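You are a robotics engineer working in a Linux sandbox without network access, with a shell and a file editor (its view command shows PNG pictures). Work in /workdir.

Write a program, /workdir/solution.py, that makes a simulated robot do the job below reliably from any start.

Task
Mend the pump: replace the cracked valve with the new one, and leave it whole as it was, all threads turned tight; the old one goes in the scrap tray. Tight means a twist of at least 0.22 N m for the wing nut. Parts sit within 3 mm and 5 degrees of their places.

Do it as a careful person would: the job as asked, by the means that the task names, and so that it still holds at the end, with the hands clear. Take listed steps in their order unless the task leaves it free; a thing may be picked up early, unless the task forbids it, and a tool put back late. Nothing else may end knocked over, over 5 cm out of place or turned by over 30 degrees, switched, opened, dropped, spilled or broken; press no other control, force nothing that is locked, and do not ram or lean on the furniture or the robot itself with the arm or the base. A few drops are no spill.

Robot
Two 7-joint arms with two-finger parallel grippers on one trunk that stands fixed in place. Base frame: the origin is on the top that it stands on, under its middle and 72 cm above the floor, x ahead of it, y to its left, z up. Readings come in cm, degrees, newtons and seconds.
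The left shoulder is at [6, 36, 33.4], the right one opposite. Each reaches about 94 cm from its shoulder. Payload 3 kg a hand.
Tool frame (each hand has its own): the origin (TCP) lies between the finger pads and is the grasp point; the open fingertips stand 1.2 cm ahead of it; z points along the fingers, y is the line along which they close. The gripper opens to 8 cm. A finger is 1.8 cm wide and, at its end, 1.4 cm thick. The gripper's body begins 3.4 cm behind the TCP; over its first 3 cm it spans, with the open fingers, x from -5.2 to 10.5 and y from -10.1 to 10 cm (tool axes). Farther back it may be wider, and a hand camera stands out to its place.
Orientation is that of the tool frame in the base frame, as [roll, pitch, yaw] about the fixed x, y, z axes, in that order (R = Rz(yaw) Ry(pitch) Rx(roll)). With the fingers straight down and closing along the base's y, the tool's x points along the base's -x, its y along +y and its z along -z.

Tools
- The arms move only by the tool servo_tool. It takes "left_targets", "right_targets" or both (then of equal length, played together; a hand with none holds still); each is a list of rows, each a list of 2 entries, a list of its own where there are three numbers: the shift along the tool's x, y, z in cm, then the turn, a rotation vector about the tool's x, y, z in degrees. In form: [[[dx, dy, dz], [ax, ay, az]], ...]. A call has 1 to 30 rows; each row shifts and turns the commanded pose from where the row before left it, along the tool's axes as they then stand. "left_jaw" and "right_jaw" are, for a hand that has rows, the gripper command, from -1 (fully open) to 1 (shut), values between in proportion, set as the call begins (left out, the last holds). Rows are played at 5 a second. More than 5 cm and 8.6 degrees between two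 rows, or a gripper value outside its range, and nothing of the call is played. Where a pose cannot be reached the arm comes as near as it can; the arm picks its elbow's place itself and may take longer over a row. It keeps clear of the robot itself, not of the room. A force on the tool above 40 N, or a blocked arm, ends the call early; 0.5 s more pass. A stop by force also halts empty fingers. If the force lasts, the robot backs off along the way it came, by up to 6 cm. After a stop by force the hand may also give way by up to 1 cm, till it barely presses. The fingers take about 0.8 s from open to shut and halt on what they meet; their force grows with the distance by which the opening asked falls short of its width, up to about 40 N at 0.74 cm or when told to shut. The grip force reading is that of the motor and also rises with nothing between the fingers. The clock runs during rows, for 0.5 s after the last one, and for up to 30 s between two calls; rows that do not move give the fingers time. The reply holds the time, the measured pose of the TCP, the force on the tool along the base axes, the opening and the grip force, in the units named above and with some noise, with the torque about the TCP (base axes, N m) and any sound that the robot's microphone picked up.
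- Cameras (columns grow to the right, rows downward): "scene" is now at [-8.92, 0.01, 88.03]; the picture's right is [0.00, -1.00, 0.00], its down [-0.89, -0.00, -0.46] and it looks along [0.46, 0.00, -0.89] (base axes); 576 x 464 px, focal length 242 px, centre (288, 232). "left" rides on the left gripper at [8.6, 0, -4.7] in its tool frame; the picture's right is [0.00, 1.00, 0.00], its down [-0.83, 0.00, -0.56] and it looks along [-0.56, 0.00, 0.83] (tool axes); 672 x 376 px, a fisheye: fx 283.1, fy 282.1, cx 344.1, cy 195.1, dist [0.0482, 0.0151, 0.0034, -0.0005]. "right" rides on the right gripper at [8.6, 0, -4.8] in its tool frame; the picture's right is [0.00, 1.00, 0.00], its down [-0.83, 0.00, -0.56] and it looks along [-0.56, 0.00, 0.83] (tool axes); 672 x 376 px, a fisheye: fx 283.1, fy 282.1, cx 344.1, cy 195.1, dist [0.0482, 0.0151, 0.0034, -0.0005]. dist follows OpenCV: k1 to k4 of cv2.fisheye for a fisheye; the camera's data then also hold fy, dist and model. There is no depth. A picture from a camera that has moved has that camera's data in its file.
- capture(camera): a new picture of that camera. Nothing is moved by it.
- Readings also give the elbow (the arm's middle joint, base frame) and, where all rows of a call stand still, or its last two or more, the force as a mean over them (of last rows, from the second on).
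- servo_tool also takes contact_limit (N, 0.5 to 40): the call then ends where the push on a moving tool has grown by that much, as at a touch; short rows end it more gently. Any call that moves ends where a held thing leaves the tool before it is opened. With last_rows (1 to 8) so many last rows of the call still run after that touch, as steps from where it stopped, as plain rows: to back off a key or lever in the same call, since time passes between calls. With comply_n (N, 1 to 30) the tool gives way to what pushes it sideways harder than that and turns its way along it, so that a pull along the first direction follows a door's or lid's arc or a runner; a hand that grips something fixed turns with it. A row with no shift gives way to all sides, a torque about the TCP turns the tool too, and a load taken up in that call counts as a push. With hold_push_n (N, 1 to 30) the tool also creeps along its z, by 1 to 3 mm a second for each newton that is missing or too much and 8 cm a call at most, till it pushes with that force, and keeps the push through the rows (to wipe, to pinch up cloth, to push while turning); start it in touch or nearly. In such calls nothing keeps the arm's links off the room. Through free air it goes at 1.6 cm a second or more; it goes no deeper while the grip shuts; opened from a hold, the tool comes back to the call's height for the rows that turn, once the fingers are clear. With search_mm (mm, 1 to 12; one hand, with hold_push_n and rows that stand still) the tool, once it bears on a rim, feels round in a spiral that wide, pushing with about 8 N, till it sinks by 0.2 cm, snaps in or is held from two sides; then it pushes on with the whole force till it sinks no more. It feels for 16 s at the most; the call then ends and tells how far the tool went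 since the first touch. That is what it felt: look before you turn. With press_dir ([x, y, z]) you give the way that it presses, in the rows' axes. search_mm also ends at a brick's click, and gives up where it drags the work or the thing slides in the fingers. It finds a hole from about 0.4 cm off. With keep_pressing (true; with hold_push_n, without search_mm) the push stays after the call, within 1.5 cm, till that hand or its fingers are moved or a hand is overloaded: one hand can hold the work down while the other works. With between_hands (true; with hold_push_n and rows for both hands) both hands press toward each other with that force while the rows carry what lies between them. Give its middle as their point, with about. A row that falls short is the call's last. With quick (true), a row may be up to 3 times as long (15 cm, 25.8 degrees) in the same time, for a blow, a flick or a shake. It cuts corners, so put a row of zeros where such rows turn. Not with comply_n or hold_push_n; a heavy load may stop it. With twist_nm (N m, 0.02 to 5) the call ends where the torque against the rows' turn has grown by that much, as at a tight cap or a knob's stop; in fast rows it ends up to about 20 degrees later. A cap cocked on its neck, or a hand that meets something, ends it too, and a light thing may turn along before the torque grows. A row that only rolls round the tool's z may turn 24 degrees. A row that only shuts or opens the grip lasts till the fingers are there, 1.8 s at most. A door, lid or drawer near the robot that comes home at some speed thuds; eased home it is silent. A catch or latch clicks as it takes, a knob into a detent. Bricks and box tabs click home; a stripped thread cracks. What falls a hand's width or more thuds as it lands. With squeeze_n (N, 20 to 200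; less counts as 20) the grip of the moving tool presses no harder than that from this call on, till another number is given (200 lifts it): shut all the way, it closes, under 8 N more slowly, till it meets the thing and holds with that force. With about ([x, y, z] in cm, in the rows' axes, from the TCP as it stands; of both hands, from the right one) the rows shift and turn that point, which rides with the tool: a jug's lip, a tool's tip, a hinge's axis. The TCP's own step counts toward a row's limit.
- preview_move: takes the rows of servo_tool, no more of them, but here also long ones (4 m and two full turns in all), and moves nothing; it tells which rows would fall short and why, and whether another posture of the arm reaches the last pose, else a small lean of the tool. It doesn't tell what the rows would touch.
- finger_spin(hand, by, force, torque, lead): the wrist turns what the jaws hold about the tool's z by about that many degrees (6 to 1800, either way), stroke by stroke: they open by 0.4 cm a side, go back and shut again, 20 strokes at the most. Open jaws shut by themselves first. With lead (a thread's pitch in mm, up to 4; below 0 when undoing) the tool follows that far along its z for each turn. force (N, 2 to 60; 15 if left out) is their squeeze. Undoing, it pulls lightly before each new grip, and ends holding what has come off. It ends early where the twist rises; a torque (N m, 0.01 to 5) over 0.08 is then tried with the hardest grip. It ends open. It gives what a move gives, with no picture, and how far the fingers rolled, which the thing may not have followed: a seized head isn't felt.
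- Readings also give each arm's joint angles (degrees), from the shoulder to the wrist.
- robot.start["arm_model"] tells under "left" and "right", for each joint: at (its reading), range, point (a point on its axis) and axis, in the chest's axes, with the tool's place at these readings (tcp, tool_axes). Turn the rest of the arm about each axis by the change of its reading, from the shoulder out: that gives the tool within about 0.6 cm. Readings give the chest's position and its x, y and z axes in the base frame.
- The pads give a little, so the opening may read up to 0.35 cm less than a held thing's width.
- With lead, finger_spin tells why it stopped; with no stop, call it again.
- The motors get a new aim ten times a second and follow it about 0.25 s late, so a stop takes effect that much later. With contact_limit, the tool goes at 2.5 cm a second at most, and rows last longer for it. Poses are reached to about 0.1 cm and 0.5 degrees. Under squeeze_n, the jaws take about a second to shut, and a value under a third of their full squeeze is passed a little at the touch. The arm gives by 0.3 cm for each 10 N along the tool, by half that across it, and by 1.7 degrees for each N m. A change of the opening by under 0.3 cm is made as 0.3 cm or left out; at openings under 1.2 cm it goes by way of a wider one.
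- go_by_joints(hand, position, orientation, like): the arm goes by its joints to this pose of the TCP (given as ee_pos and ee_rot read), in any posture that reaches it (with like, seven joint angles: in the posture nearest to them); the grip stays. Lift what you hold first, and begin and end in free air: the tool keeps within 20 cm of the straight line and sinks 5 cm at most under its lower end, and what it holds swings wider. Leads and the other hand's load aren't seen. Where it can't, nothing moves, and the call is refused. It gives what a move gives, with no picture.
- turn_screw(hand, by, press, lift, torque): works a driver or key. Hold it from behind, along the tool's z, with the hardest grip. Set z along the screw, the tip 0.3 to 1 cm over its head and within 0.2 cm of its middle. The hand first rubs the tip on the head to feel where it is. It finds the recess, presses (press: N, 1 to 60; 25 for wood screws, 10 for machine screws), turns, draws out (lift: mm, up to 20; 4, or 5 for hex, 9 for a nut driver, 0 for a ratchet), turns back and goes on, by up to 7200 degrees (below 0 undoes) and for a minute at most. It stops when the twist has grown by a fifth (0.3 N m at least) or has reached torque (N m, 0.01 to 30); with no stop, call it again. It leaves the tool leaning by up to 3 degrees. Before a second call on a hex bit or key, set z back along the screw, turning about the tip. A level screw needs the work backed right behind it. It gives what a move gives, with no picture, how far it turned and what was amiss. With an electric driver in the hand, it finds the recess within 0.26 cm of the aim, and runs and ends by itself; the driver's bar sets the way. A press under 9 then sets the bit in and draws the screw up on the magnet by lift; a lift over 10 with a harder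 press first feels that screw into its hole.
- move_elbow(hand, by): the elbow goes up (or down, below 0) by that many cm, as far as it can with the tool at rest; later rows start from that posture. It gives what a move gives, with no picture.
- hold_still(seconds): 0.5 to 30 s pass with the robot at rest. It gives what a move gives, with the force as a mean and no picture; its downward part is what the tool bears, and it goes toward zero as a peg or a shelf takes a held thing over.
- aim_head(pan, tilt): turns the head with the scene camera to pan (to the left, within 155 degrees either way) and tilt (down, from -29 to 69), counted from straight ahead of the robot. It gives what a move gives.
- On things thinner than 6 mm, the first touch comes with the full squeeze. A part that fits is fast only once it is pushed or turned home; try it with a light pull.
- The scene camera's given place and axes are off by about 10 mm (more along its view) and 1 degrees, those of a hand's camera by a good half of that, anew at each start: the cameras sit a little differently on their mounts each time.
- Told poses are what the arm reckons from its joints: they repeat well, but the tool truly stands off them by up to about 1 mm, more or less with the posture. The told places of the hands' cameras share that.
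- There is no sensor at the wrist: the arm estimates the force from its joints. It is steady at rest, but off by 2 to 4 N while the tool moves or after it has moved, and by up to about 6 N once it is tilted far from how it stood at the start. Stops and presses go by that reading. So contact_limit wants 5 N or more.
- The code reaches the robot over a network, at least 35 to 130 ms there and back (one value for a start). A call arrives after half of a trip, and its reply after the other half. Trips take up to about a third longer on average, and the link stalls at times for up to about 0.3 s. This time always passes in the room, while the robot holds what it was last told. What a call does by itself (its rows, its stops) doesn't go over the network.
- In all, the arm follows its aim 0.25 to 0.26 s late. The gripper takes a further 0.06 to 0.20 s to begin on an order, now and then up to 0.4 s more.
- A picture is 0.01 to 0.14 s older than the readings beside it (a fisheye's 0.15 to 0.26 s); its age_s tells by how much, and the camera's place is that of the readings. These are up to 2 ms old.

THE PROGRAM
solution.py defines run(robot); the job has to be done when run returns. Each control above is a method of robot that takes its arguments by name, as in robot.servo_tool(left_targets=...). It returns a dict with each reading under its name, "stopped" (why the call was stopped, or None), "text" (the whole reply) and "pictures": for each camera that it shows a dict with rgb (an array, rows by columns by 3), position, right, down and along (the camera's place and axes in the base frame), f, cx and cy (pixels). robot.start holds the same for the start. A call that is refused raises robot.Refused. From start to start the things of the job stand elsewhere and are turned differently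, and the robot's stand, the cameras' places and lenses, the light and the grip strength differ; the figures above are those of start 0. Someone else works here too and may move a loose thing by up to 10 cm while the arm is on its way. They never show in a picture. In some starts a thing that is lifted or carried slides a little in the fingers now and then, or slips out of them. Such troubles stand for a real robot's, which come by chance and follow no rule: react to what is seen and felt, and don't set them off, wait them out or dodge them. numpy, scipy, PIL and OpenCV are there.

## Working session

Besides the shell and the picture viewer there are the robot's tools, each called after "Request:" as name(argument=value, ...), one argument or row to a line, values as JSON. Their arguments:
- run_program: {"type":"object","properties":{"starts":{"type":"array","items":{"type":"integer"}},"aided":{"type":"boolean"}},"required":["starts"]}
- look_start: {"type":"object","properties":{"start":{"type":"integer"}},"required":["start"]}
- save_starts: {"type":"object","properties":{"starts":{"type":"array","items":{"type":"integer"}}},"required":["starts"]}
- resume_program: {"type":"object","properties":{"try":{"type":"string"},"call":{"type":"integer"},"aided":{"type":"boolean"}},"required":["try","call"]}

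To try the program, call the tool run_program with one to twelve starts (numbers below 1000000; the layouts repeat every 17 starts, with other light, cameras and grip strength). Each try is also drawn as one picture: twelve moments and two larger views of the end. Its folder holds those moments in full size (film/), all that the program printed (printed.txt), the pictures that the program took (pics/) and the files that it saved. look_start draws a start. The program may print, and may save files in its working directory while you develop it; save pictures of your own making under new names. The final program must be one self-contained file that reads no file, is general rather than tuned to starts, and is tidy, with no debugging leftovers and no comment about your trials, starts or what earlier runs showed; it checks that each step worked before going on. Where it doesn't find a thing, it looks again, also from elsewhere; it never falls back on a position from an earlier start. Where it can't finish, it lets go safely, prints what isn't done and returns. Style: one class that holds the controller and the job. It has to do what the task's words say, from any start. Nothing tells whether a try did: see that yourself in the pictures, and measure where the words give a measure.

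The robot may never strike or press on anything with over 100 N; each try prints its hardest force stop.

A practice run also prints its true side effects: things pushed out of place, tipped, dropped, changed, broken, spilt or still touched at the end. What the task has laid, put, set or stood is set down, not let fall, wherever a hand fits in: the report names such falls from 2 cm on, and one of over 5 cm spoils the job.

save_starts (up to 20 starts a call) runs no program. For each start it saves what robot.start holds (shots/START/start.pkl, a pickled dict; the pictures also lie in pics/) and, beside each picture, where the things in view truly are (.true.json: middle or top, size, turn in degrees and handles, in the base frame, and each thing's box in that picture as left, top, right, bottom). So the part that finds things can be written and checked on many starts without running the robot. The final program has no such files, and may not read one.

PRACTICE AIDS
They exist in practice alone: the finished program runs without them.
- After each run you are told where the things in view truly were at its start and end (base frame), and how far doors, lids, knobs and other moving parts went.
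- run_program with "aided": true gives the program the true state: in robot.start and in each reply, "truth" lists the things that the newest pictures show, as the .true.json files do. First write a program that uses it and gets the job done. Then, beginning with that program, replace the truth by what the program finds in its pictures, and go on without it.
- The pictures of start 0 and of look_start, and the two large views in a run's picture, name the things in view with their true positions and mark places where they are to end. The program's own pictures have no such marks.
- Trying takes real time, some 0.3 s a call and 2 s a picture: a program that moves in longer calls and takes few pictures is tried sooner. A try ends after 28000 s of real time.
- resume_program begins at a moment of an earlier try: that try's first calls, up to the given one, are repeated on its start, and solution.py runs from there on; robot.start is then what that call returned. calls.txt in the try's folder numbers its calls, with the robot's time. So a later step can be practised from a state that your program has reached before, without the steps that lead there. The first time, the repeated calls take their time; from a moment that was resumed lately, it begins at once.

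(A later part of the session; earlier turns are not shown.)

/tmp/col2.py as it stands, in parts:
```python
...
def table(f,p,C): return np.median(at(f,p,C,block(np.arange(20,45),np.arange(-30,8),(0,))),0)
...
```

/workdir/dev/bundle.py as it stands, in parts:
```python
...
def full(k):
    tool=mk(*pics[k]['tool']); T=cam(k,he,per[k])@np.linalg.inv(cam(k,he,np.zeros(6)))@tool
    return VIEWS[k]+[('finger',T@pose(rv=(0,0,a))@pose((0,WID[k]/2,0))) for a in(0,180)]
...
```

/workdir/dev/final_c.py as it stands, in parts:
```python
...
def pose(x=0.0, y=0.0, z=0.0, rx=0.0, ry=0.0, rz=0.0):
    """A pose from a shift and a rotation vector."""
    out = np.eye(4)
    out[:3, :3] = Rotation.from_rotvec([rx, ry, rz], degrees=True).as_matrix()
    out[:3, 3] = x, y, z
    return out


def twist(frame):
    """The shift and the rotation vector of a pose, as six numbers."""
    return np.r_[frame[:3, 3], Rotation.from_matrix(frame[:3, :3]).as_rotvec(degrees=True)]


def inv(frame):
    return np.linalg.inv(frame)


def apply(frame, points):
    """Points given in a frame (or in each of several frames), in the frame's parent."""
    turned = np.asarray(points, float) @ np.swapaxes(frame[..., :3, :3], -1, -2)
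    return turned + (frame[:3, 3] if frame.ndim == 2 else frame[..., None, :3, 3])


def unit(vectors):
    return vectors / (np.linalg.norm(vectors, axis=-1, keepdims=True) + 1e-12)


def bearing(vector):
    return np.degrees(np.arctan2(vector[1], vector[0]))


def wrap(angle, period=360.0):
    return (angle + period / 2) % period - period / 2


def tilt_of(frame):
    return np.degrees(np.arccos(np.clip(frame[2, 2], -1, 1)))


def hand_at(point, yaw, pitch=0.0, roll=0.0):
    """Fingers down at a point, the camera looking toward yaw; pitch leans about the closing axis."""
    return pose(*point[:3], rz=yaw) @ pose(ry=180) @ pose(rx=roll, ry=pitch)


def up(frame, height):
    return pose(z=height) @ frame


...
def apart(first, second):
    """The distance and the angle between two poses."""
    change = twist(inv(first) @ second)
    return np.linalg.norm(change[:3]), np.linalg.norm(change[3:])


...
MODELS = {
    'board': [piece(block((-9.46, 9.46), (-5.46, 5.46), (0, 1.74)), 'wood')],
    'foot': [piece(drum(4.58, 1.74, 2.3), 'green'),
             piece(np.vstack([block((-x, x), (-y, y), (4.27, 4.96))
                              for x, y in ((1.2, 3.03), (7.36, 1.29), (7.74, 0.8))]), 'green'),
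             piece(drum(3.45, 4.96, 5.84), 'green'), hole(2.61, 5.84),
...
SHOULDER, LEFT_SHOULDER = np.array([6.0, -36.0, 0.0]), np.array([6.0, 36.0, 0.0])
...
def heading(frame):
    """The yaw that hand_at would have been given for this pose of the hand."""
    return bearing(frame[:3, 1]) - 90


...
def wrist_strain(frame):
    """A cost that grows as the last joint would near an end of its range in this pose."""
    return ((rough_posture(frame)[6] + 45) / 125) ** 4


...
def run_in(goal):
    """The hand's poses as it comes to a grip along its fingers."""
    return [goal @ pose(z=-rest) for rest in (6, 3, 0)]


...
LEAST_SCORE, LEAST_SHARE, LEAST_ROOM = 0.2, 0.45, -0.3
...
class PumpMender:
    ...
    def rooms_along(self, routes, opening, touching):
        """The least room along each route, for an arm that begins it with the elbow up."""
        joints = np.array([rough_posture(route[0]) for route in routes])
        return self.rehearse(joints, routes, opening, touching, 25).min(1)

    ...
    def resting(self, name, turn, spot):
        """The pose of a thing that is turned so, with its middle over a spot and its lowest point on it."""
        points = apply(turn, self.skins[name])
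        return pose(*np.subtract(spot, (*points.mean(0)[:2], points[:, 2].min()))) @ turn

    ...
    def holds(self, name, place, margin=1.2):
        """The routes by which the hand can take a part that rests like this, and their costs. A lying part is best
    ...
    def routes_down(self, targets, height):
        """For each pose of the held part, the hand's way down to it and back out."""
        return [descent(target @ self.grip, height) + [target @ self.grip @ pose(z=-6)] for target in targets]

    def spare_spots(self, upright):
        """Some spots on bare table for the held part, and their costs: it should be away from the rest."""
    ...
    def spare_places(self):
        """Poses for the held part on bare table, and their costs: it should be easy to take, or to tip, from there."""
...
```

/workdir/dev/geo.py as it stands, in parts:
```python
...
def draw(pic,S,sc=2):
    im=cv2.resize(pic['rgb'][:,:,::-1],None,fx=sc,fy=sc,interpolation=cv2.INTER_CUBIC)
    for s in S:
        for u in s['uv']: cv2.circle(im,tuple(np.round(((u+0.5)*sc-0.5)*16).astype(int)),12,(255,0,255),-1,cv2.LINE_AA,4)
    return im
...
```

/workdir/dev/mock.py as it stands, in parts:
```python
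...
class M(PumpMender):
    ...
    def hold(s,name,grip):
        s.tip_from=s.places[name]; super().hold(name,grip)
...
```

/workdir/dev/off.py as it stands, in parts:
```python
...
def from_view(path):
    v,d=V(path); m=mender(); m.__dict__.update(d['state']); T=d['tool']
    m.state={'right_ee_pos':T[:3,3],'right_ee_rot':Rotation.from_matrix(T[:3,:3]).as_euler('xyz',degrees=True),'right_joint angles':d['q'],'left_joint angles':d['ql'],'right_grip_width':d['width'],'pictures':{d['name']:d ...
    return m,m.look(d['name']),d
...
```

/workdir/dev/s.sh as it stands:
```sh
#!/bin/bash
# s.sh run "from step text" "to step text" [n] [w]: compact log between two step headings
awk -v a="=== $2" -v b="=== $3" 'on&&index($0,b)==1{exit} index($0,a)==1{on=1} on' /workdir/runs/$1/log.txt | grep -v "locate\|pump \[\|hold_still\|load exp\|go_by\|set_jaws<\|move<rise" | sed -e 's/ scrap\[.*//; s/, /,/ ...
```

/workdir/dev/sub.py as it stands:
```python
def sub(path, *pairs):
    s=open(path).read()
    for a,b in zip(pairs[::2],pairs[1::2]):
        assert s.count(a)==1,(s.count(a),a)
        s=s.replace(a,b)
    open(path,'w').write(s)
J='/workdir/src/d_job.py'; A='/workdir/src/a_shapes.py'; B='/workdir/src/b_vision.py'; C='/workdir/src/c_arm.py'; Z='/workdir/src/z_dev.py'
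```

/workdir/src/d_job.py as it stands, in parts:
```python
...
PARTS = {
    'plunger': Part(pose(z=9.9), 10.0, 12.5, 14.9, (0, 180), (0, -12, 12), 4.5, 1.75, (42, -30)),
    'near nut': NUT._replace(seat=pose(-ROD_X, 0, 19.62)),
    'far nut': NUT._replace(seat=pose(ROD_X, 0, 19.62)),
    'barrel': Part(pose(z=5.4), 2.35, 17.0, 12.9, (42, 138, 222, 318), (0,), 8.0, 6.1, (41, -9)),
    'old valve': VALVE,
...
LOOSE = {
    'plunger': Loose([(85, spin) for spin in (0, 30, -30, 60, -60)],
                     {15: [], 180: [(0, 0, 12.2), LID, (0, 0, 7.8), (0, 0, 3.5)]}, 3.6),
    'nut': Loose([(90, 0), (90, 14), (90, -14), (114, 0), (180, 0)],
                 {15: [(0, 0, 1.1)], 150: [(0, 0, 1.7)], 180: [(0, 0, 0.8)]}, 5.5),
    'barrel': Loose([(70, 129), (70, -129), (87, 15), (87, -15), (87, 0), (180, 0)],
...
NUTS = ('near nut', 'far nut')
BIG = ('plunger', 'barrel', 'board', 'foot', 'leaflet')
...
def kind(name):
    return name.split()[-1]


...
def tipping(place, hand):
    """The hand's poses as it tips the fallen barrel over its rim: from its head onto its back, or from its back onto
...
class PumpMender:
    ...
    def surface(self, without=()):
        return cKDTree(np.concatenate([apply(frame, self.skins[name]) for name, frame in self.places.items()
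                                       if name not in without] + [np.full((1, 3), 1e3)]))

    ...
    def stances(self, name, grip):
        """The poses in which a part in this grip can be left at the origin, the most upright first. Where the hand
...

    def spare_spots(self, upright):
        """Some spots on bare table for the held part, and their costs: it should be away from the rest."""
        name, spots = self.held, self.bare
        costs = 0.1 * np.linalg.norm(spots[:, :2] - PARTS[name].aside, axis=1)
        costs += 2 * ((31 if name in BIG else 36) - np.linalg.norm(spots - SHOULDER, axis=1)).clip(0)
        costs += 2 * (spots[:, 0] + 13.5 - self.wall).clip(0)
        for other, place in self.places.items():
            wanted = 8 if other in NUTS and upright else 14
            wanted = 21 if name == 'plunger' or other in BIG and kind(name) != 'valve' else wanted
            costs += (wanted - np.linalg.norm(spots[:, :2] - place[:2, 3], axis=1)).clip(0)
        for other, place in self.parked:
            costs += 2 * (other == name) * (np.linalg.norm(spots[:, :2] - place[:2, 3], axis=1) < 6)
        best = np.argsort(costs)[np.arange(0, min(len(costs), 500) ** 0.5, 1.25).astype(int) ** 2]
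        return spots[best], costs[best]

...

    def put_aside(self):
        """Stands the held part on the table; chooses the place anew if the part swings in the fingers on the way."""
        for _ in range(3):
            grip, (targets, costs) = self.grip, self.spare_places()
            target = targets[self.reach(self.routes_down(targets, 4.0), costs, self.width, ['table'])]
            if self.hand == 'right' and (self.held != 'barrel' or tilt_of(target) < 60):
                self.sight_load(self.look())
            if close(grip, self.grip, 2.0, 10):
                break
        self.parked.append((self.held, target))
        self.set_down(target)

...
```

Request:
resume_program(
  try="runs/051_start218",
  call=274,
  aided=true,
)

```text
start 218: the program ran to its end; ended at 1150 s after 272 calls; force stops 0; side effects: none; picture: runs/055_start218/film.png
truly, at the start (base frame, cm): new valve middle [0.3, 22.4, 1.1], turned -159.0 degrees; pump barrel middle [8.9, 15.0, 12.6], turned -90.0 degrees; pump plunger middle [12.0, 15.0, 17.9], turned -90.0 degrees; wing nut middle [12.0, 21.4, 20.1], turned -90.0 degrees; wing nut middle [12.0, 8.6, 20.1], turned -90.0 degrees; scrap top [17.1, -4.4, 0.4], turned -5.0 degrees; leaflet middle [33.8, 37.0, 13.3], turned -74.0 degrees
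truly, at the end (base frame, cm): new valve middle [12.0, 14.9, 6.1], turned -90.0 degrees; pump barrel middle [46.5, 10.1, 5.9], turned 93.0 degrees; pump plunger middle [42.1, -30.1, 8.1], turned -100.0 degrees; wing nut middle [33.9, -6.0, 1.2], turned 97.0 degrees; wing nut middle [34.0, 2.1, 1.2], turned 96.0 degrees; cracked valve middle [16.9, -4.1, 1.5], turned -82.0 degrees; scrap top [17.1, -4.4, 0.4], turned -5.0 degrees; leaflet middle [33.8, 37.0, 13.3], turned -74.0 degrees; scrap tray middle [17.1, -4.4, 1.1], turned -5.0 degrees
Trying to put in the barrel: the hand cannot get at the barrel
Trying to put in the barrel: the hand cannot get at the barrel
Trying to put in the barrel: the hand cannot get at the barrel
Trying to put in the barrel: the hand cannot get at the barrel
Trying to put in the barrel: the hand cannot get at the barrel
Trying to put in the barrel: the hand cannot get at the barrel
Trying to put in the barrel: the hand cannot get at the barrel
Trying to put in the barrel: the hand cannot get at the barrel
CRASH KeyError('out of time')
```

```bash
cd /workdir; K=barrel dev/s.sh 055_start218 "put in the barrel" "put in the far" 130 150 | grep -v "move<take\|move<settle"
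```

```text
=== put in the barrel (snap_274) t=458.4 cpu=1
#276 463.1 pick 15 {jaw-1.0} p[42.66,-9.02,18.81] r[-179.9,0.0,-57.9] F[-1.6,0.1,-0.6] Tz0.16 w7.97 
 reach [42.7 -9. 12.9] yaw 122 lean [ 0. -0.] room 1.2 of 88
 view_279 barrel[39.4,-23.0,5.9]/-37/87
 sight barrel NONE 
 sight barrel [ 34.49 -28.17 2.6 ] yaw 143 tilt 87 upset
#281 475.5 pick 14 {jaw-1.0} p[43.77,-18.3,14.56] r[180.0,-15.0,-128.4] F[-1.6,2.1,0.1] Tz0.24 w7.97 
 reach [ 42.89 -19.5 8.8 ] yaw 52 lean [-0. 15.] room 0.5 of 38
 view_284 barrel[39.4,-23.0,5.9]/-37/87
 sight barrel [ 34.48 -28.2 2.48] yaw 143 tilt 86 upset
#286 483.0 take<pick<bring 3 {lim12} p[42.87,-19.54,8.8] r[180.0,-15.0,-127.8] F[-0.4,1.1,-0.9] Tz0.09 w7.97 
#287 484.4 take<pick<bring 1 {jaw1.0} p[42.87,-19.47,8.9] r[179.9,-14.8,-127.8] F[-0.7,3.1,1.1] Tz0.06 w1.7 
#290 504.6 reach 26 p[41.99,8.18,12.95] r[-150.1,-12.9,0.9] F[-0.6,1.3,-7.7] Tz-0.16 w1.7 
 reach [42.14 8.17 8.87] yaw 188 lean [29.17 14.82] room 1.8 of 972
#295 510.3 set_down<put_aside<insert 4 {lim15} p[42.07,8.22,10.0] r[-149.8,-13.1,0.8] F[-2.1,1.7,-3.3] Tz-0.09 w1.7 
#296 511.4 set_down<put_aside<insert 5 {lim6} p[42.09,8.18,9.98] r[-149.8,-12.9,0.8] F[-1.9,2.2,-7.2] Tz-0.21 w1.7 STOP stopped in row 2 : the force o
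#298 514.0 move<let_go<set_down 3 p[40.97,5.18,15.05] r[-149.7,-13.2,0.8] F[0.1,0.1,-0.1] Tz-0.16 w3.49 
 view_300 barrel[46.5,10.1,5.9]/93/87
 sight barrel [53.5 11.14 2.57] yaw -87 tilt 87 upset
 reach NONE of 38 best room -1.2
 view_302 barrel[46.5,10.1,5.9]/93/87
 sight barrel [53.52 11.1 2.59] yaw -88 tilt 87 upset
 reach NONE of 38 best room -1.2
 view_304 barrel[46.5,10.1,5.9]/93/87
 sight barrel [53.52 11.12 2.59] yaw -87 tilt 87 upset
#306 538.0 reach 29 {jaw0.13} p[35.9,-25.96,42.05] r[-179.8,0.0,-134.7] F[0.7,0.8,-0.2] Tz0.03 w3.49 
 reach [ 36. -26. 42.] yaw 45 lean [0. 0.] room 4.0 of 16
 reach NONE of 38 best room -1.2
!!! RuntimeError('the hand cannot get at the barrel') ['bring:1561','pick:1276']
#310 544.5 back_off<<module><_run_code 1 p[12.86,25.13,115.15] r[1.1,80.0,-56.8] F[0.6,2.3,-3.3] Tz-0.18 w4.35 left joints allow a turn about the tool
=== put in the barrel (snap_320) t=555.3 cpu=40
 reach NONE of 38 best room -1.2
 view_324 barrel[46.5,10.1,5.9]/93/87
 sight barrel NONE upset
 sight barrel NONE upset
#326 576.1 outlooks 30 {jaw0.13} p[46.08,8.38,30.97] r[177.6,2.6,-179.9] F[-0.9,0.7,-0.1] Tz0.04 w3.49 
#327 577.1 outlooks 2 {jaw0.13} p[45.8,10.91,27.93] r[-179.7,0.2,180.0] F[0.3,-0.9,-1.5] Tz-0.02 w3.49 
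 reach [45.52 11.12 28. ] yaw 0 lean [0. 0.] room 3.7 of 9
 view_333 barrel[46.5,10.1,5.9]/93/87
 sight barrel [53.53 11.27 2.6 ] yaw -87 tilt 87 upset
 reach NONE of 38 best room -1.3
 view_335 barrel[46.5,10.1,5.9]/93/87
 sight barrel [53.53 11.27 2.61] yaw -87 tilt 87 upset
#337 620.1 reach 15 {jaw0.13} p[36.01,-26.03,42.06] r[-179.8,0.0,-135.1] F[-0.6,0.4,-0.4] Tz-0.01 w3.49 
 reach [ 36. -26. 42.] yaw 45 lean [0. 0.] room 4.0 of 16
 reach NONE of 38 best room -1.2
!!! RuntimeError('the hand cannot get at the barrel') ['bring:1561','pick:1276']
#341 626.9 back_off<<module><_run_code 1 p[12.85,25.08,115.18] r[0.1,79.9,-57.8] F[-0.6,2.1,-2.1] Tz0.0 w4.35 left joints allow a turn about the tool'
=== put in the barrel (snap_351) t=637.7 cpu=87
 reach NONE of 38 best room -1.2
 view_355 barrel[46.5,10.1,5.9]/93/87
 sight barrel NONE upset
 sight barrel NONE upset
#357 657.7 outlooks 30 {jaw0.13} p[45.74,8.71,30.9] r[177.8,2.4,179.9] F[-2.1,0.9,-0.9] Tz0.13 w3.49 
#358 658.7 outlooks 2 {jaw0.13} p[45.41,11.13,27.84] r[-179.9,0.2,180.0] F[-2.1,-0.3,0.0] Tz0.04 w3.49 
 reach [45.53 11.29 28. ] yaw 360 lean [-0. 0.] room 3.6 of 9
 view_364 barrel[46.5,10.1,5.9]/93/87
 sight barrel [53.52 11.22 2.62] yaw -87 tilt 87 upset
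 reach NONE of 38 best room -1.3
 view_366 barrel[46.5,10.1,5.9]/93/87
 sight barrel [53.52 11.23 2.61] yaw -87 tilt 87 upset
#368 701.7 reach 15 {jaw0.13} p[36.05,-26.08,42.06] r[-179.9,0.2,-134.9] F[-0.8,0.8,0.3] Tz0.08 w3.49 
 reach [ 36. -26. 42.] yaw 45 lean [0. 0.] room 4.0 of 16
 reach NONE of 38 best room -1.2
!!! RuntimeError('the hand cannot get at the barrel') ['bring:1561','pick:1276']
#372 708.4 back_off<<module><_run_code 1 p[12.83,25.1,115.15] r[0.4,80.0,-57.6] F[0.5,2.0,-2.9] Tz-0.15 w4.35 left joints allow a turn about the tool'
=== put in the barrel (snap_382) t=719.2 cpu=131
 reach NONE of 38 best room -1.2
 view_386 barrel[46.5,10.1,5.9]/93/87
 sight barrel NONE upset
 sight barrel NONE upset
#388 739.5 outlooks 30 {jaw0.13} p[45.75,8.48,30.78] r[177.7,2.0,-180.0] F[-1.5,0.8,0.2] Tz0.12 w3.49 
#389 740.5 outlooks 2 {jaw0.13} p[45.43,10.95,27.8] r[180.0,-0.1,-180.0] F[-1.4,0.9,0.1] Tz0.22 w3.49 
 reach [45.52 11.21 28. ] yaw 0 lean [0. 0.] room 3.6 of 9
 view_395 barrel[46.5,10.1,5.9]/93/87
 sight barrel [53.49 11.28 2.61] yaw -87 tilt 87 upset
 reach NONE of 38 best room -1.2
 view_397 barrel[46.5,10.1,5.9]/93/87
 sight barrel [53.5 11.27 2.65] yaw -87 tilt 87 upset
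#399 783.3 reach 15 {jaw0.13} p[35.98,-26.02,42.06] r[-179.7,0.0,-134.9] F[-0.8,1.9,-1.5] Tz0.09 w3.49 
 reach [ 36. -26. 42.] yaw 45 lean [0. 0.] room 4.0 of 16
 reach NONE of 38 best room -1.3
!!! RuntimeError('the hand cannot get at the barrel') ['bring:1561','pick:1276']
#403 790.0 back_off<<module><_run_code 1 p[12.8,25.09,115.18] r[0.6,80.0,-57.3] F[0.6,2.8,-2.9] Tz-0.19 w4.35 left joints allow a turn about the tool'
=== put in the barrel (snap_413) t=800.8 cpu=177
 reach NONE of 38 best room -1.3
 view_417 barrel[46.5,10.1,5.9]/93/87
 sight barrel NONE upset
 sight barrel NONE upset
#419 821.2 outlooks 30 {jaw0.13} p[46.28,8.74,31.19] r[177.4,2.4,179.8] F[-2.0,-0.5,-0.2] Tz0.11 w3.49 
#420 822.2 outlooks 2 {jaw0.13} p[46.02,11.24,28.13] r[179.8,0.3,179.8] F[0.1,-0.1,-0.8] Tz0.16 w3.49 
 reach [45.5 11.26 28. ] yaw 0 lean [0. 0.] room 3.6 of 9
 view_426 barrel[46.5,10.1,5.9]/93/87
 sight barrel [53.51 11.27 2.68] yaw -87 tilt 87 upset
 reach NONE of 38 best room -1.3
 view_428 barrel[46.5,10.1,5.9]/93/87
 sight barrel [53.51 11.28 2.63] yaw -87 tilt 87 upset
#430 865.1 reach 15 {jaw0.13} p[35.99,-26.08,42.02] r[-180.0,0.1,-135.1] F[0.1,1.1,-1.2] Tz0.02 w3.49 
 reach [ 36. -26. 42.] yaw 45 lean [0. 0.] room 4.0 of 16
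 reach NONE of 38 best room -1.2
!!! RuntimeError('the hand cannot get at the barrel') ['bring:1561','pick:1276']
#434 871.9 back_off<<module><_run_code 1 p[12.81,25.08,115.14] r[-0.5,80.0,-58.5] F[-0.3,2.9,-3.1] Tz-0.09 w4.35 left joints allow a turn about the to
=== put in the barrel (snap_444) t=882.7 cpu=222
 reach NONE of 38 best room -1.2
 view_448 barrel[46.5,10.1,5.9]/93/87
 sight barrel NONE upset
 sight barrel NONE upset
#450 902.9 outlooks 30 {jaw0.13} p[46.1,8.63,30.93] r[177.6,2.6,180.0] F[-1.2,1.6,-0.6] Tz0.01 w3.49 
#451 903.9 outlooks 2 {jaw0.13} p[45.84,11.14,27.94] r[-179.8,0.1,-180.0] F[-0.4,-1.0,-0.1] Tz0.07 w3.49 
 reach [45.51 11.28 28. ] yaw 0 lean [0. 0.] room 3.6 of 9
 view_457 barrel[46.5,10.1,5.9]/93/87
 sight barrel [53.49 11.3 2.61] yaw -87 tilt 87 upset
 reach NONE of 38 best room -1.2
 view_459 barrel[46.5,10.1,5.9]/93/87
 sight barrel [53.49 11.3 2.65] yaw -87 tilt 87 upset
#461 946.7 reach 15 {jaw0.13} p[35.98,-26.13,41.99] r[179.8,0.1,-134.9] F[-1.8,0.4,-0.2] Tz-0.01 w3.49 
 reach [ 36. -26. 42.] yaw 45 lean [0. 0.] room 4.0 of 16
 reach NONE of 38 best room -1.3
!!! RuntimeError('the hand cannot get at the barrel') ['bring:1561','pick:1276']
#465 953.5 back_off<<module><_run_code 1 p[12.82,25.08,115.19] r[1.3,79.9,-56.6] F[0.5,2.2,-2.3] Tz-0.07 w4.35 left joints allow a turn about the tool
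=== put in the barrel (snap_475) t=964.4 cpu=268
 reach NONE of 38 best room -1.3
 view_479 barrel[46.5,10.1,5.9]/93/87
 sight barrel NONE upset
 sight barrel NONE upset
#481 984.3 outlooks 30 {jaw0.13} p[46.05,9.15,31.29] r[177.2,2.5,179.9] F[-0.9,0.7,-1.7] Tz0.23 w3.49 
#482 985.3 outlooks 2 {jaw0.13} p[45.81,11.64,28.28] r[179.7,0.4,-179.9] F[-2.1,2.5,1.4] Tz0.23 w3.49 
 reach [45.49 11.27 28. ] yaw 0 lean [0. 0.] room 3.6 of 9
 view_488 barrel[46.5,10.1,5.9]/93/87
```

```bash
cd /workdir; cat > dev/t_b1.py <<'E'
exec(open('/workdir/dev/off.py').read())
m,v,d=from_view('runs/055_start218/view_304.pkl')
print('wall',m.wall,{k:(p[:2,3].round(1),round(bearing(p[:3,0]))) for k,p in m.places.items()})
P=m.places['barrel']; print(P.round(2))
r,c=m.holds('barrel',P,0); full=dict(m.places); W=m.wall
def rooms(drop=(),wall=W):
    m.places={k:p for k,p in full.items() if k not in drop}; m.wall=wall; return m.rooms_along(r,8,['barrel','table'])
A=np.c_[c,[len(x) for x in r],rooms(),rooms(['barrel']),rooms(['leaflet']),rooms((),99),[heading(x[2]) for x in r],[180-tilt_of(x[2]) for x in r],[(inv(P)@x[2])[1,3] for x in r]]
print(A[np.argsort(c)][:24].round(1))
cv2.imwrite('dev/v.png',draw(v,[(MODELS['barrel'],P),(MODELS['leaflet'],full['leaflet'])],2))
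E
python dev/t_b1.py
```

```text
wall 57.5 {'board': (array([11.9, 15. ]), 90), 'foot': (array([11.9, 15. ]), 90), 'leaflet': (array([33.6, 36.8]), 106), 'tray': (array([16.6, -4.3]), -5), 'plunger': (array([ 42.1, -30.1]), 80), 'near nut': (array([34. ,  2.1]), 96), 'far nut': (array([33.9, -6. ]), 97), 'old valve': (array([16.8, -4.1]), 98), 'new valve': (array([11.9, 15. ]), 90), 'barrel': (array([53.5, 11.1]), -88)}
[[ 0.04  0.06 -1.   53.52]
 [-0.97 -0.24 -0.05 11.1 ]
 [-0.25  0.97  0.05  2.59]
 [ 0.    0.    0.    1.  ]]
[[   3.1   15.   -16.6  -16.6  -16.6   -2.9 -176.9   45.     5.6]
 [   3.1   15.    -9.    -9.    -9.    -9.  -176.9   30.     5.6]
 [   3.1   15.    -9.    -9.    -9.    -9.     3.1   25.     5.6]
 [   3.1   15.    -9.    -9.    -9.    -9.     3.1   15.     5.7]
 [   3.1   15.   -15.9  -15.9  -15.9   -3.  -176.9   55.     5.5]
 [   3.1   15.    -9.    -9.    -9.    -9.     3.1    0.     5.7]
 [   3.1   15.    -9.    -9.    -9.    -9.  -176.9   15.     5.7]
 [   3.1   15.    -9.    -9.    -9.    -9.  -176.9    0.     5.7]
 [   3.4   15.   -14.9  -14.9  -14.9   -3.3 -176.9   65.     5.4]
 [   4.6   15.    -9.    -9.    -9.    -9.     3.1   15.     5.7]
 [   4.6   15.    -9.    -9.    -9.    -9.  -176.9   15.     5.7]
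 [   5.6   15.    -9.    -9.    -9.    -9.  -176.9   25.     5.7]
 [   6.1   15.    -9.    -9.    -9.    -9.     3.1   30.     5.6]
 [   7.6   15.    -9.    -9.    -9.    -9.     3.1   45.     5.6]
 [   8.6   15.    -9.    -9.    -9.    -9.     3.1   55.     5.5]
 [   9.6   15.    -9.    -9.    -9.    -9.     3.1   65.     5.5]
 [  38.1    3.    -3.    -3.    -0.3   -3.     3.1    0.     5.7]
 [  38.1    3.    -3.    -3.    -0.3   -3.  -176.9    0.     5.7]
 [  38.1    3.    -1.9    1.2   -1.9   -1.9    3.1    0.     0.4]
 [  38.1    3.    -4.    -4.    -4.    -0.7 -176.9    0.     0.4]
 [  38.6    3.    -1.3   -1.3   -0.6   -1.3 -176.9   15.     5.7]
 [  38.6    3.    -3.1   -3.1    0.5   -3.1 -176.9   15.     5.7]
 [  38.6    3.    -1.2   -1.2   -0.6   -1.2    3.1   15.     5.7]
 [  38.6    3.    -3.1   -3.1    0.3   -3.1    3.1   15.     5.7]]
```

View /workdir/dev/v.png

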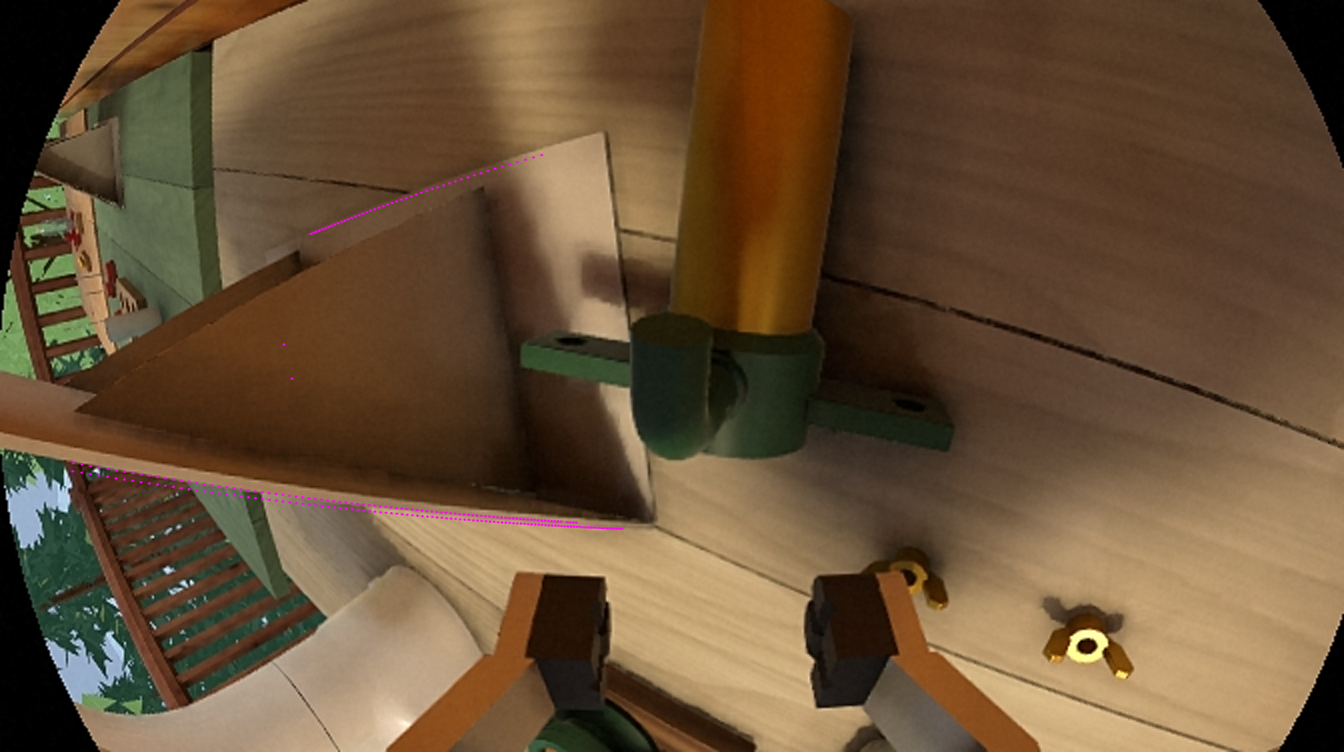

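```bash
cd /workdir; cat dev/mock.py | head -70; cat > dev/t_b2.py <<'E'
exec(open('/workdir/dev/off.py').read())
m,v,d=from_view('runs/055_start218/view_284.pkl')
P=m.places['barrel']; r,c=m.holds('barrel',P,0); r1,_=m.holds('barrel',P)
print('tips',sum(len(x)>3 for x in r),'free',sum(len(x)>3 for x in r1), m.rooms_along([x for x in r if len(x)>3],8,['barrel','table']).round(1))
g=min(r,key=lambda x:apart(x[0],m.tool)[0]+apart(x[0],m.tool)[1]+len(x))[2]
m.state['right_grip_width']=1.7; m.hold('barrel',inv(P)@g)
T,C=m.spare_places(); C=np.array(C); R=m.rooms_along(m.routes_down(T,4.),1.7,['table'])
tot=C+[wrist_strain(up(t@m.grip,4)) for t in T]-R.clip(max=2.5)-30*R.clip(max=.3); tot[R<LEAST_ROOM]=np.inf
for i in np.argsort(tot)[:16]: print(apply(T[i],(0,0,7))[:2].round(),'top',round(bearing(T[i][:3,2])),'tilt',round(tilt_of(T[i])),C[i].round(1),R[i].round(1),tot[i].round(1))
print('cheapest')
for i in np.argsort(C)[:12]: print(apply(T[i],(0,0,7))[:2].round(),'top',round(bearing(T[i][:3,2])),'tilt',round(tilt_of(T[i])),C[i].round(1),R[i].round(1),tot[i].round(1))
print(np.c_[m.spare_spots(False)].round(1)[:,[0,1,3]].tolist())
E
python dev/t_b2.py
```

```text
"""kinematic mock: checks planning only"""
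import sys,json,pickle,time,traceback,inspect
exec(''.join(open(f'/workdir/src/{n}.py').read() for n in ('a_shapes','b_vision','c_arm','d_job')))
np.set_printoptions(precision=1,suppress=True,linewidth=200)
def things(i):
    d={}
    for t in json.load(open(f'/workdir/shots/{i}/pics/000_scene.true.json'))['things']: d.setdefault(t['name'],t)
    return d
class Robot:
    class Refused(Exception): pass
    def __init__(s,i):
        s.start=pickle.load(open(f'/workdir/shots/{i}/start.pkl','rb')); s.q={h:np.array(s.start[h+'_joint angles']) for h in ('left','right')}; s.w={'left':8,'right':8}; s.t=0; s.lim=np.array(s.start['arm_model']['right']['range']); s.next_w=0; s.tz=0
    def out(s,stopped=None):
        o={'stopped':stopped,'text':''}
        for h in s.q:
            T=sided(h,link_frames(s.q[h])[8])
            o.update({h+'_ee_pos':T[:3,3],h+'_ee_rot':Rotation.from_matrix(T[:3,:3]).as_euler('xyz',degrees=True),h+'_joint angles':s.q[h],h+'_grip_width':s.w[h],h+'_contact_force':[0,0,0],h+'_ft_torque':[0,0,s.tz],h+'_finger_force':0})
        return o
    def servo_tool(s,**k):
        h='left' if 'left_targets' in k else 'right'; rows=k[h+'_targets']; jaw=k.get(h+'_jaw')
        T=sided(h,link_frames(s.q[h])[8]); assert len(rows)<=30
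        for a,b in rows:
            assert np.linalg.norm(a)<=5 and np.linalg.norm(b)<=8.6,(a,b)
            T=T@pose(*a,*b); s.q[h]=follow(s.q[h][None],sided(h,T)[None],s.lim,4)[0][0]; s.t+=.2
        s.t+=.6; s.tz+=.1
        if jaw is not None: s.w[h]=max(4*(1-jaw),s.next_w if jaw==1 else 0); s.tz=0
        return s.out()
    def preview_move(s,**k): return {'text':'ok'}
    def hold_still(s,**k): s.t+=.5; return s.out()
    def go_by_joints(s,hand,position,orientation,like):
        s.q[hand]=np.array(like); s.nj=getattr(s,'nj',0)+1; assert np.linalg.norm(sided(hand,link_frames(like)[8])[:3,3]-position)<.5
        s.t+=3; return s.out()
class M(PumpMender):
    def __init__(s,i):
        super().__init__(Robot(i)); s.d=things(i); s.i=i; s.log=[]; s.rng=np.random.default_rng(i); s.asides=0; s.high={}
    def look(s,camera='right'): return None
    def survey(s):
        d=s.d; s.place_pump(pose(*d['pump plunger']['centre'][:2],0,rz=90)); s.park_other_arm()
        for n in NUTS: s.places[n]=up(s.places[n],-.72)
        for yaw in (70,160,115):
            above=s.places['foot'][:3,3]
            s.reach([[hand_at(above+(0,0,34),yaw+turn)@pose(x=back)] for back in(4,8,12) for turn in(0,-15,15)],0.5*np.arange(9),8.0)
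        s.places['leaflet']=pose(*d['leaflet']['centre'][:2],0,rz=d['leaflet']['yaw']+180); s.places['new valve']=pose(*d['new valve']['centre'][:2],rz=d['new valve']['yaw']+180); s.places['tray']=pose(*d['scrap']['top'][:2],0,rz=d['scrap']['yaw'])
        s.bare=lattice((14,27,0),1)+(38,-17,0); s.wall=s.places['foot'][0,3]+45.5
    def sight_pump(s,v): pass
    def sight_load(s,v): pass
    def sight_seat(s,name,v):
        if name in s.released: s.places[name]=s.released[name]
        return True
    def crank(s,hand,start,end,*a,**k):
        r=super().crank(hand,start,end,*a,**k); n=min(NUTS,key=lambda n:np.linalg.norm((s.seat(n)-hand)[:2,3]))
        s.places[n]=pose(*s.seat(n)[:2,3],19.62 if end>start else 18.9,rz=heading(hand)+360*end+np.sign(end-start)*(35+s.rng.uniform(-15,15))); return r
    def sight(s,name,*a):
        if name in s.released:
            T=s.released[name]; t=tilt_of(T); c=apply(T,s.skins[name].mean(0))*(1,1,0); ax=bearing(T[:3,2])+90
            if t<{'nut':38,'valve':75}.get(kind(name),8): s.places[name]=s.resting(name,pose(rz=bearing(T[:3,0])),c); s.upset.discard(name)
            elif t>170: s.places[name]=T
            else: r=min(LOOSE[kind(name)].rests,key=lambda r:abs(r[0]-t)+.01*abs(wrap(r[1]-np.degrees(np.arctan2(T[2,0],T[2,1]))))); s.places[name]=s.resting(name,pose(rz=ax)@pose(rx=r[0])@pose(rz=r[1]),c)
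        return True
    def travel(s,poses,**k):
        if s.held: s.high.setdefault(s.held,[]).extend([f'{np.mean(poses,0)[2,3]:.0f}/{len(poses)}/x{np.max(poses,0)[0,3]:.0f}'] if len(poses)>5 and level_gap(poses[0],poses[-1])>8 else [])
        super().travel(poses,**k)
    def hold(s,name,grip):
        s.tip_from=s.places[name]; super().hold(name,grip)
    def release(s):
        if 'tip' in [f.function for f in inspect.stack(0)[1:4]] and apart(s.tool,s.tip_from@s.grip)[1]>10:
            P=s.tip_from; s.tipped=True
            if tilt_of(P)>150: rim,ax,t=apply(P,(0,-3.08,14.5)),-P[:3,0],92
            else: ax=unit(np.cross(P[:3,2],(0,0,1))); rim,t=P[:3,3]+2.5*np.cross(P[:3,2],ax),tilt_of(P)
            s.grip=inv(pose(*rim,*t*ax)@pose(*-rim)@P)@s.tool
tips 16 free 16 [-9.  -9.  -9.  -9.  -9.  -9.  -9.  -9.  -9.  -9.  -9.  -9.  -9.  -9.  -4.1 -7.8]
[47.  7.] top 170 tilt 87 46.2 3.2 34.9
[47. 11.] top -170 tilt 87 45.2 1.6 34.9
[ 36. -16.] top -30 tilt 87 43.7 0.3 35.0
[47. 10.] top 170 tilt 87 44.9 0.7 35.3
[47.  6.] top 150 tilt 87 46.1 1.8 35.3
[46.  5.] top 130 tilt 87 46.0 1.6 35.4
[ 43. -12.] top 70 tilt 87 47.0 3.1 35.5
[ 43. -12.] top 70 tilt 87 47.0 2.7 35.5
[ 46. -11.] top 130 tilt 87 47.3 2.8 35.8
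[ 46. -11.] top 130 tilt 87 47.3 3.4 35.8
[46. 11.] top -170 tilt 87 45.9 1.4 35.8
[ 47. -11.] top 150 tilt 87 47.4 3.9 35.9
[ 47. -11.] top 150 tilt 87 47.4 3.7 35.9
[ 47. -10.] top 170 tilt 87 47.5 3.3 36.2
[ 45. -12.] top 110 tilt 87 47.2 2.0 36.2
[47.  8.] top -150 tilt 87 46.9 2.9 36.2
cheapest
[ 36. -16.] top -30 tilt 87 41.2 -0.6 inf
[44.  4.] top 90 tilt 87 43.3 -1.9 inf
[44.  4.] top 90 tilt 87 43.6 -1.0 inf
[ 36. -16.] top -30 tilt 87 43.7 0.3 35.0
[44.  8.] top 90 tilt 87 43.9 -4.0 inf
[44.  8.] top 90 tilt 87 43.9 -3.8 inf
[45.  8.] top 110 tilt 87 44.0 -2.7 inf
[45.  8.] top 110 tilt 87 44.0 -2.6 inf
[45.  8.] top 110 tilt 87 44.0 -4.5 inf
[46.  9.] top 130 tilt 87 44.1 -1.2 inf
[46.  9.] top 130 tilt 87 44.1 -3.3 inf
[46.  9.] top 130 tilt 87 44.1 -3.8 inf
[[44.0, 11.0, 2.6], [44.0, 10.0, 3.2], [43.0, 10.0, 3.9], [44.0, 7.0, 4.5], [44.0, -9.0, 5.8], [29.0, -14.0, 6.2], [40.0, 9.0, 6.7], [41.0, 7.0, 7.1], [30.0, -17.0, 7.6], [43.0, 2.0, 8.0], [43.0, -7.0, 8.3], [32.0, -15.0, 8.7], [33.0, -13.0, 9.5], [31.0, -11.0, 9.8], [48.0, 11.0, 10.1], [39.0, -18.0, 10.4], [49.0, -11.0, 11.5], [37.0, -41.0, 12.2]]
```

```bash
cd /workdir; cat > dev/t_b3.py <<'E'
exec(open('/workdir/dev/off.py').read())
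m,v,d=from_view('runs/055_start218/view_284.pkl')
m.places.pop('barrel'); st=m.resting('barrel',pose(rx=87),(0,0,0))
r,c=m.holds('barrel',st,0); I=[i for i in np.argsort(c) if len(r[i])>3]
print([(round(c[i],1),round(heading(r[i][2])),round(twist(inv(hand_at((0,0,0),heading(r[i][2])))@r[i][2])[4])) for i in I],'top',bearing(st[:3,2]))
print('bare',m.bare.min(0),m.bare.max(0))
xs,ys=range(26,50,3),range(-41,12,4); S=list(product(xs,ys)); yaws=range(0,360,20)
def one(yaw): return [m.rooms_along([pose(*s,0,rz=yaw)@np.array(r[i]) for s in S],8,['barrel','table']) for i in I[:12]]
from multiprocessing import Pool
t=time.time(); R=np.array(Pool(2).map(one,yaws)); print(time.time()-t); np.save('/tmp/R.npy',R)
B=R.max(1); print('     '+' '.join(f'{y:9d}' for y in ys))
for a,x in enumerate(xs): print(f'{x:4d} '+' '.join(f'{B[:,a*len(ys)+b].max():5.1f}/{(yaws[B[:,a*len(ys)+b].argmax()]-90)%360:3d}' for b in range(len(ys))))
print('by route',(R>0.3).sum((0,2))); print('by top',dict(zip((np.array(yaws)-90)%360,(B>.3).sum(1))))
E
export OMP_NUM_THREADS=1; python dev/t_b3.py | sed 's/np.int64//g; s/np.float64//g'
```

```text
[((3.1), -90, 30), ((3.1), 90, -25), ((3.1), 90, 0), ((3.1), -90, 15), ((3.1), -90, 45), ((3.1), 90, -15), ((3.1), -90, 0), ((3.1), -90, 55), ((3.4), -90, 65), ((4.6), 90, 15), ((4.6), -90, -15), ((5.6), -90, -25), ((6.1), 90, 30), ((7.6), 90, 45), ((8.6), 90, 55), ((9.6), 90, 65)] top -90.0
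bare [ 10 -41   0] [53 14  0]
16.303109645843506
           -41       -37       -33       -29       -25       -21       -17       -13        -9        -5        -1         3         7        11
  26  -9.0/270  -9.0/270  -9.0/270  -9.0/270  -9.0/270  -1.6/230  -1.7/270   0.0/270   1.1/270   1.9/190   1.9/130   3.6/130   2.0/ 90   1.8/110
  29  -9.0/270  -9.0/270  -9.0/270  -9.0/270   0.0/250   0.5/270   0.6/270   0.0/330   0.7/150   0.6/150   3.3/130   3.0/ 90   2.4/ 90   1.1/130
  32   0.8/110  -6.7/230  -6.7/230  -2.0/250  -1.0/250   0.3/270   1.9/290   1.6/290   1.5/290   2.9/290   2.5/130   3.1/ 90   2.2/ 90  -0.2/ 90
  35   0.8/ 90   0.8/ 90  -1.1/270  -0.9/110  -0.8/110   0.3/270   1.8/270   2.2/270   1.6/310   2.1/ 10   2.1/ 10   2.6/ 30   1.4/ 90  -0.3/110
  38   1.6/ 90  -0.0/ 90  -1.2/270  -1.1/110  -0.1/110   0.5/330   1.3/330   2.2/310   3.5/310   2.1/ 10   2.6/ 10   2.7/ 70   0.6/ 90  -1.2/110
  41   2.1/ 50   0.4/270  -1.1/290  -1.6/110  -0.1/110   1.1/ 90   0.7/330   3.5/310   3.4/310   1.9/310   3.2/ 10   2.0/ 70  -0.5/ 70  -2.4/ 90
  44   2.0/ 70   0.4/270  -1.4/290  -1.9/ 70  -0.1/ 90   1.1/290   1.4/290   1.2/350   0.7/310   0.2/350   0.2/ 10   1.4/ 70  -0.7/ 10  -1.1/ 90
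  47   0.8/ 70  -0.1/ 90  -1.6/290  -1.9/ 90  -1.0/ 90  -0.6/290  -0.1/310   0.4/310  -0.8/ 90  -0.9/350  -0.1/ 90  -0.1/ 90  -0.1/ 90  -0.1/ 90
by route [24 26 29 26 13 37 16  7  4 12 10 18]
by top {(270): (10), (290): (11), (310): (13), (330): (8), (350): (5), (10): (8), (30): (6), (50): (3), (70): (9), (90): (20), (110): (13), (130): (13), (150): (2), (170): (1), (190): (2), (210): (0), (230): (0), (250): (0)}
```

```bash
cd /workdir; cp src/d_job.py dev/d_job_v14.py; cp src/b_vision.py dev/b_vision_v14.py; cat > /tmp/e.py <<'E'
exec(open('/workdir/dev/sub.py').read())
s=open(J).read()
a=s.index('    def spare_spots(self'); b=s.index('    def put_aside(self')
s=s[:a]+'''    def spare_spots(self, lying):
        """Some spots on bare table for the held part, and their costs: it should be away from the rest.
        A lying part is harder to get at, so for that they are spread all over the table."""
        name, spots = self.held, self.bare
        costs = 0.1 * np.linalg.norm(spots[:, :2] - PARTS[name].aside, axis=1)
        costs += 2 * ((31 if name in BIG else 36) - np.linalg.norm(spots - SHOULDER, axis=1)).clip(0)
        costs += 2 * (spots[:, 0] + 13.5 - self.wall).clip(0)
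        for other, place in self.places.items():
            wanted = 8 if other in NUTS and not lying else 14
            wanted = 21 if name == 'plunger' or other in BIG and kind(name) != 'valve' else wanted
            costs += (0.4 if lying else 1) * (wanted - np.linalg.norm(spots[:, :2] - place[:2, 3], axis=1)).clip(0)
        for other, place in self.parked:
            costs += 2 * (other == name) * (np.linalg.norm(spots[:, :2] - place[:2, 3], axis=1) < 6)
        best = np.argsort(costs)[np.arange(0, min(len(costs), 500) ** 0.5, 1.25).astype(int) ** 2]
        if lying:
            best = np.union1d(best, np.flatnonzero(~(spots % 4).any(1) & (costs < costs.min() + 12)))
        return spots[best], costs[best]

    def prospects(self, stance):
        """The best routes by which the held part can be taken again, or tipped, once it rests like this;
        and points of it as it then ends up."""
        name, end = self.held, stance
        again = [run_in(self.seat_grips[kind(name)][0])]
        if tilt_of(stance) > 60:
            routes, prices = self.holds(name, stance, margin=0)
            again = [routes[index][::2] for index in np.argsort(prices)[:6]
                     if name == 'plunger' or len(routes[index]) > 3]
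            end = tipping(stance, again[0][1])[1] if again and name == 'barrel' else stance
        return again, apply(end, self.skins[name][::15])

    def spare_places(self):
        """Poses for the held part on bare table, and their costs: it should be easy to take, or to tip, from there."""
        name, opening = self.held, LOOSE[kind(self.held)].opening
        targets, totals, others, bare = [], [], self.surface(), cKDTree(self.bare[:, :2])
        for stance in islice(self.stances(name, self.grip), 5 if tilt_of(self.grip) < 165 else 1):
            lying = tilt_of(stance) > 60
            (spots, costs), (again, points) = self.spare_spots(lying), self.prospects(stance)
            for yaw in range(0, 360, 20):
                places = np.array([pose(*spot, rz=yaw) for spot in spots])
                swing = abs(wrap(heading(places[0] @ stance @ self.grip) - heading(self.tool)))
                if again:
                    rooms = np.max([self.rooms_along([place @ route for place in places], opening, [name, 'table'])
                                    for route in again], 0)
                    trouble = 5 * (1.5 - rooms).clip(0, 3) + wrist_strain(places[0] @ again[0][0])
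                    if lying:
                        ends = apply(places, points)
                        trouble += 20 * (rooms < 0) + 10 * (3 - others.query(ends)[0].min(1)).clip(0)
                        trouble += 10 * (bare.query(ends[..., :2])[0].max(1) - 6).clip(0)
                else:  # a leaning hand reaches best from the side, and it did not as the part lay
                    trouble = 8 * np.abs(unit(spots - SHOULDER) @ (places[0] @ stance)[:3, 2]) + 6 * (swing < 40)
                targets += list(places @ stance)
                totals += list(costs + 0.3 * tilt_of(stance) + trouble + 0.005 * swing)
        return targets, totals

'''+s[b:]
open(J,'w').write(s)
E
python /tmp/e.py; sed -i 's/^print(np.c_.*//; s/^T,C=m.spare_places();/t=time.time(); T,C=m.spare_places(); print(len(T),time.time()-t);/' dev/t_b2.py; export OMP_NUM_THREADS=1; python dev/t_b2.py
```

```text
tips 16 free 16 [-9.  -9.  -9.  -9.  -9.  -9.  -9.  -9.  -9.  -9.  -9.  -9.  -9.  -9.  -4.1 -7.8]
4212 24.213845252990723
[44.  1.] top 90 tilt 87 33.1 1.4 22.7
[44.  2.] top 90 tilt 87 33.0 0.7 23.3
[40.  1.] top 90 tilt 87 35.0 1.8 24.1
[44.  2.] top 90 tilt 87 34.1 0.5 24.6
[44.  1.] top 90 tilt 87 35.6 1.1 25.5
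[40.  1.] top 90 tilt 87 37.5 1.7 26.8
[43. -9.] top -70 tilt 87 37.5 2.8 27.5
[ 43. -13.] top -70 tilt 87 36.6 0.9 28.0
[44.  2.] top 90 tilt 87 32.8 0.1 29.3
[41. -7.] top 110 tilt 87 40.1 0.3 30.7
[48. -3.] top 90 tilt 87 42.6 1.4 32.1
[48.  1.] top 90 tilt 87 42.6 0.9 32.6
[ 43. -14.] top -70 tilt 87 36.5 0.1 33.9
[ 37. -11.] top -10 tilt 87 39.0 0.1 36.9
[ 37. -16.] top -10 tilt 87 37.1 -0.0 38.7
[ 42. -10.] top -50 tilt 87 52.9 0.7 44.0
cheapest
[ 43. -14.] top -70 tilt 87 32.2 -1.5 inf
[ 43. -13.] top -70 tilt 87 32.4 -1.5 inf
[44.  2.] top 90 tilt 87 32.8 0.1 29.3
[44.  2.] top 90 tilt 87 33.0 0.7 23.3
[44.  1.] top 90 tilt 87 33.1 1.4 22.7
[37.  1.] top 110 tilt 87 33.8 -0.7 inf
[37.  1.] top 110 tilt 87 33.8 -0.5 inf
[44.  2.] top 90 tilt 87 34.1 0.5 24.6
[34.  2.] top 130 tilt 87 34.1 -0.5 inf
[37.  1.] top 110 tilt 87 34.6 -0.6 inf
[40.  1.] top 90 tilt 87 35.0 1.8 24.1
[ 43. -14.] top -70 tilt 87 35.0 -9.3 inf
```

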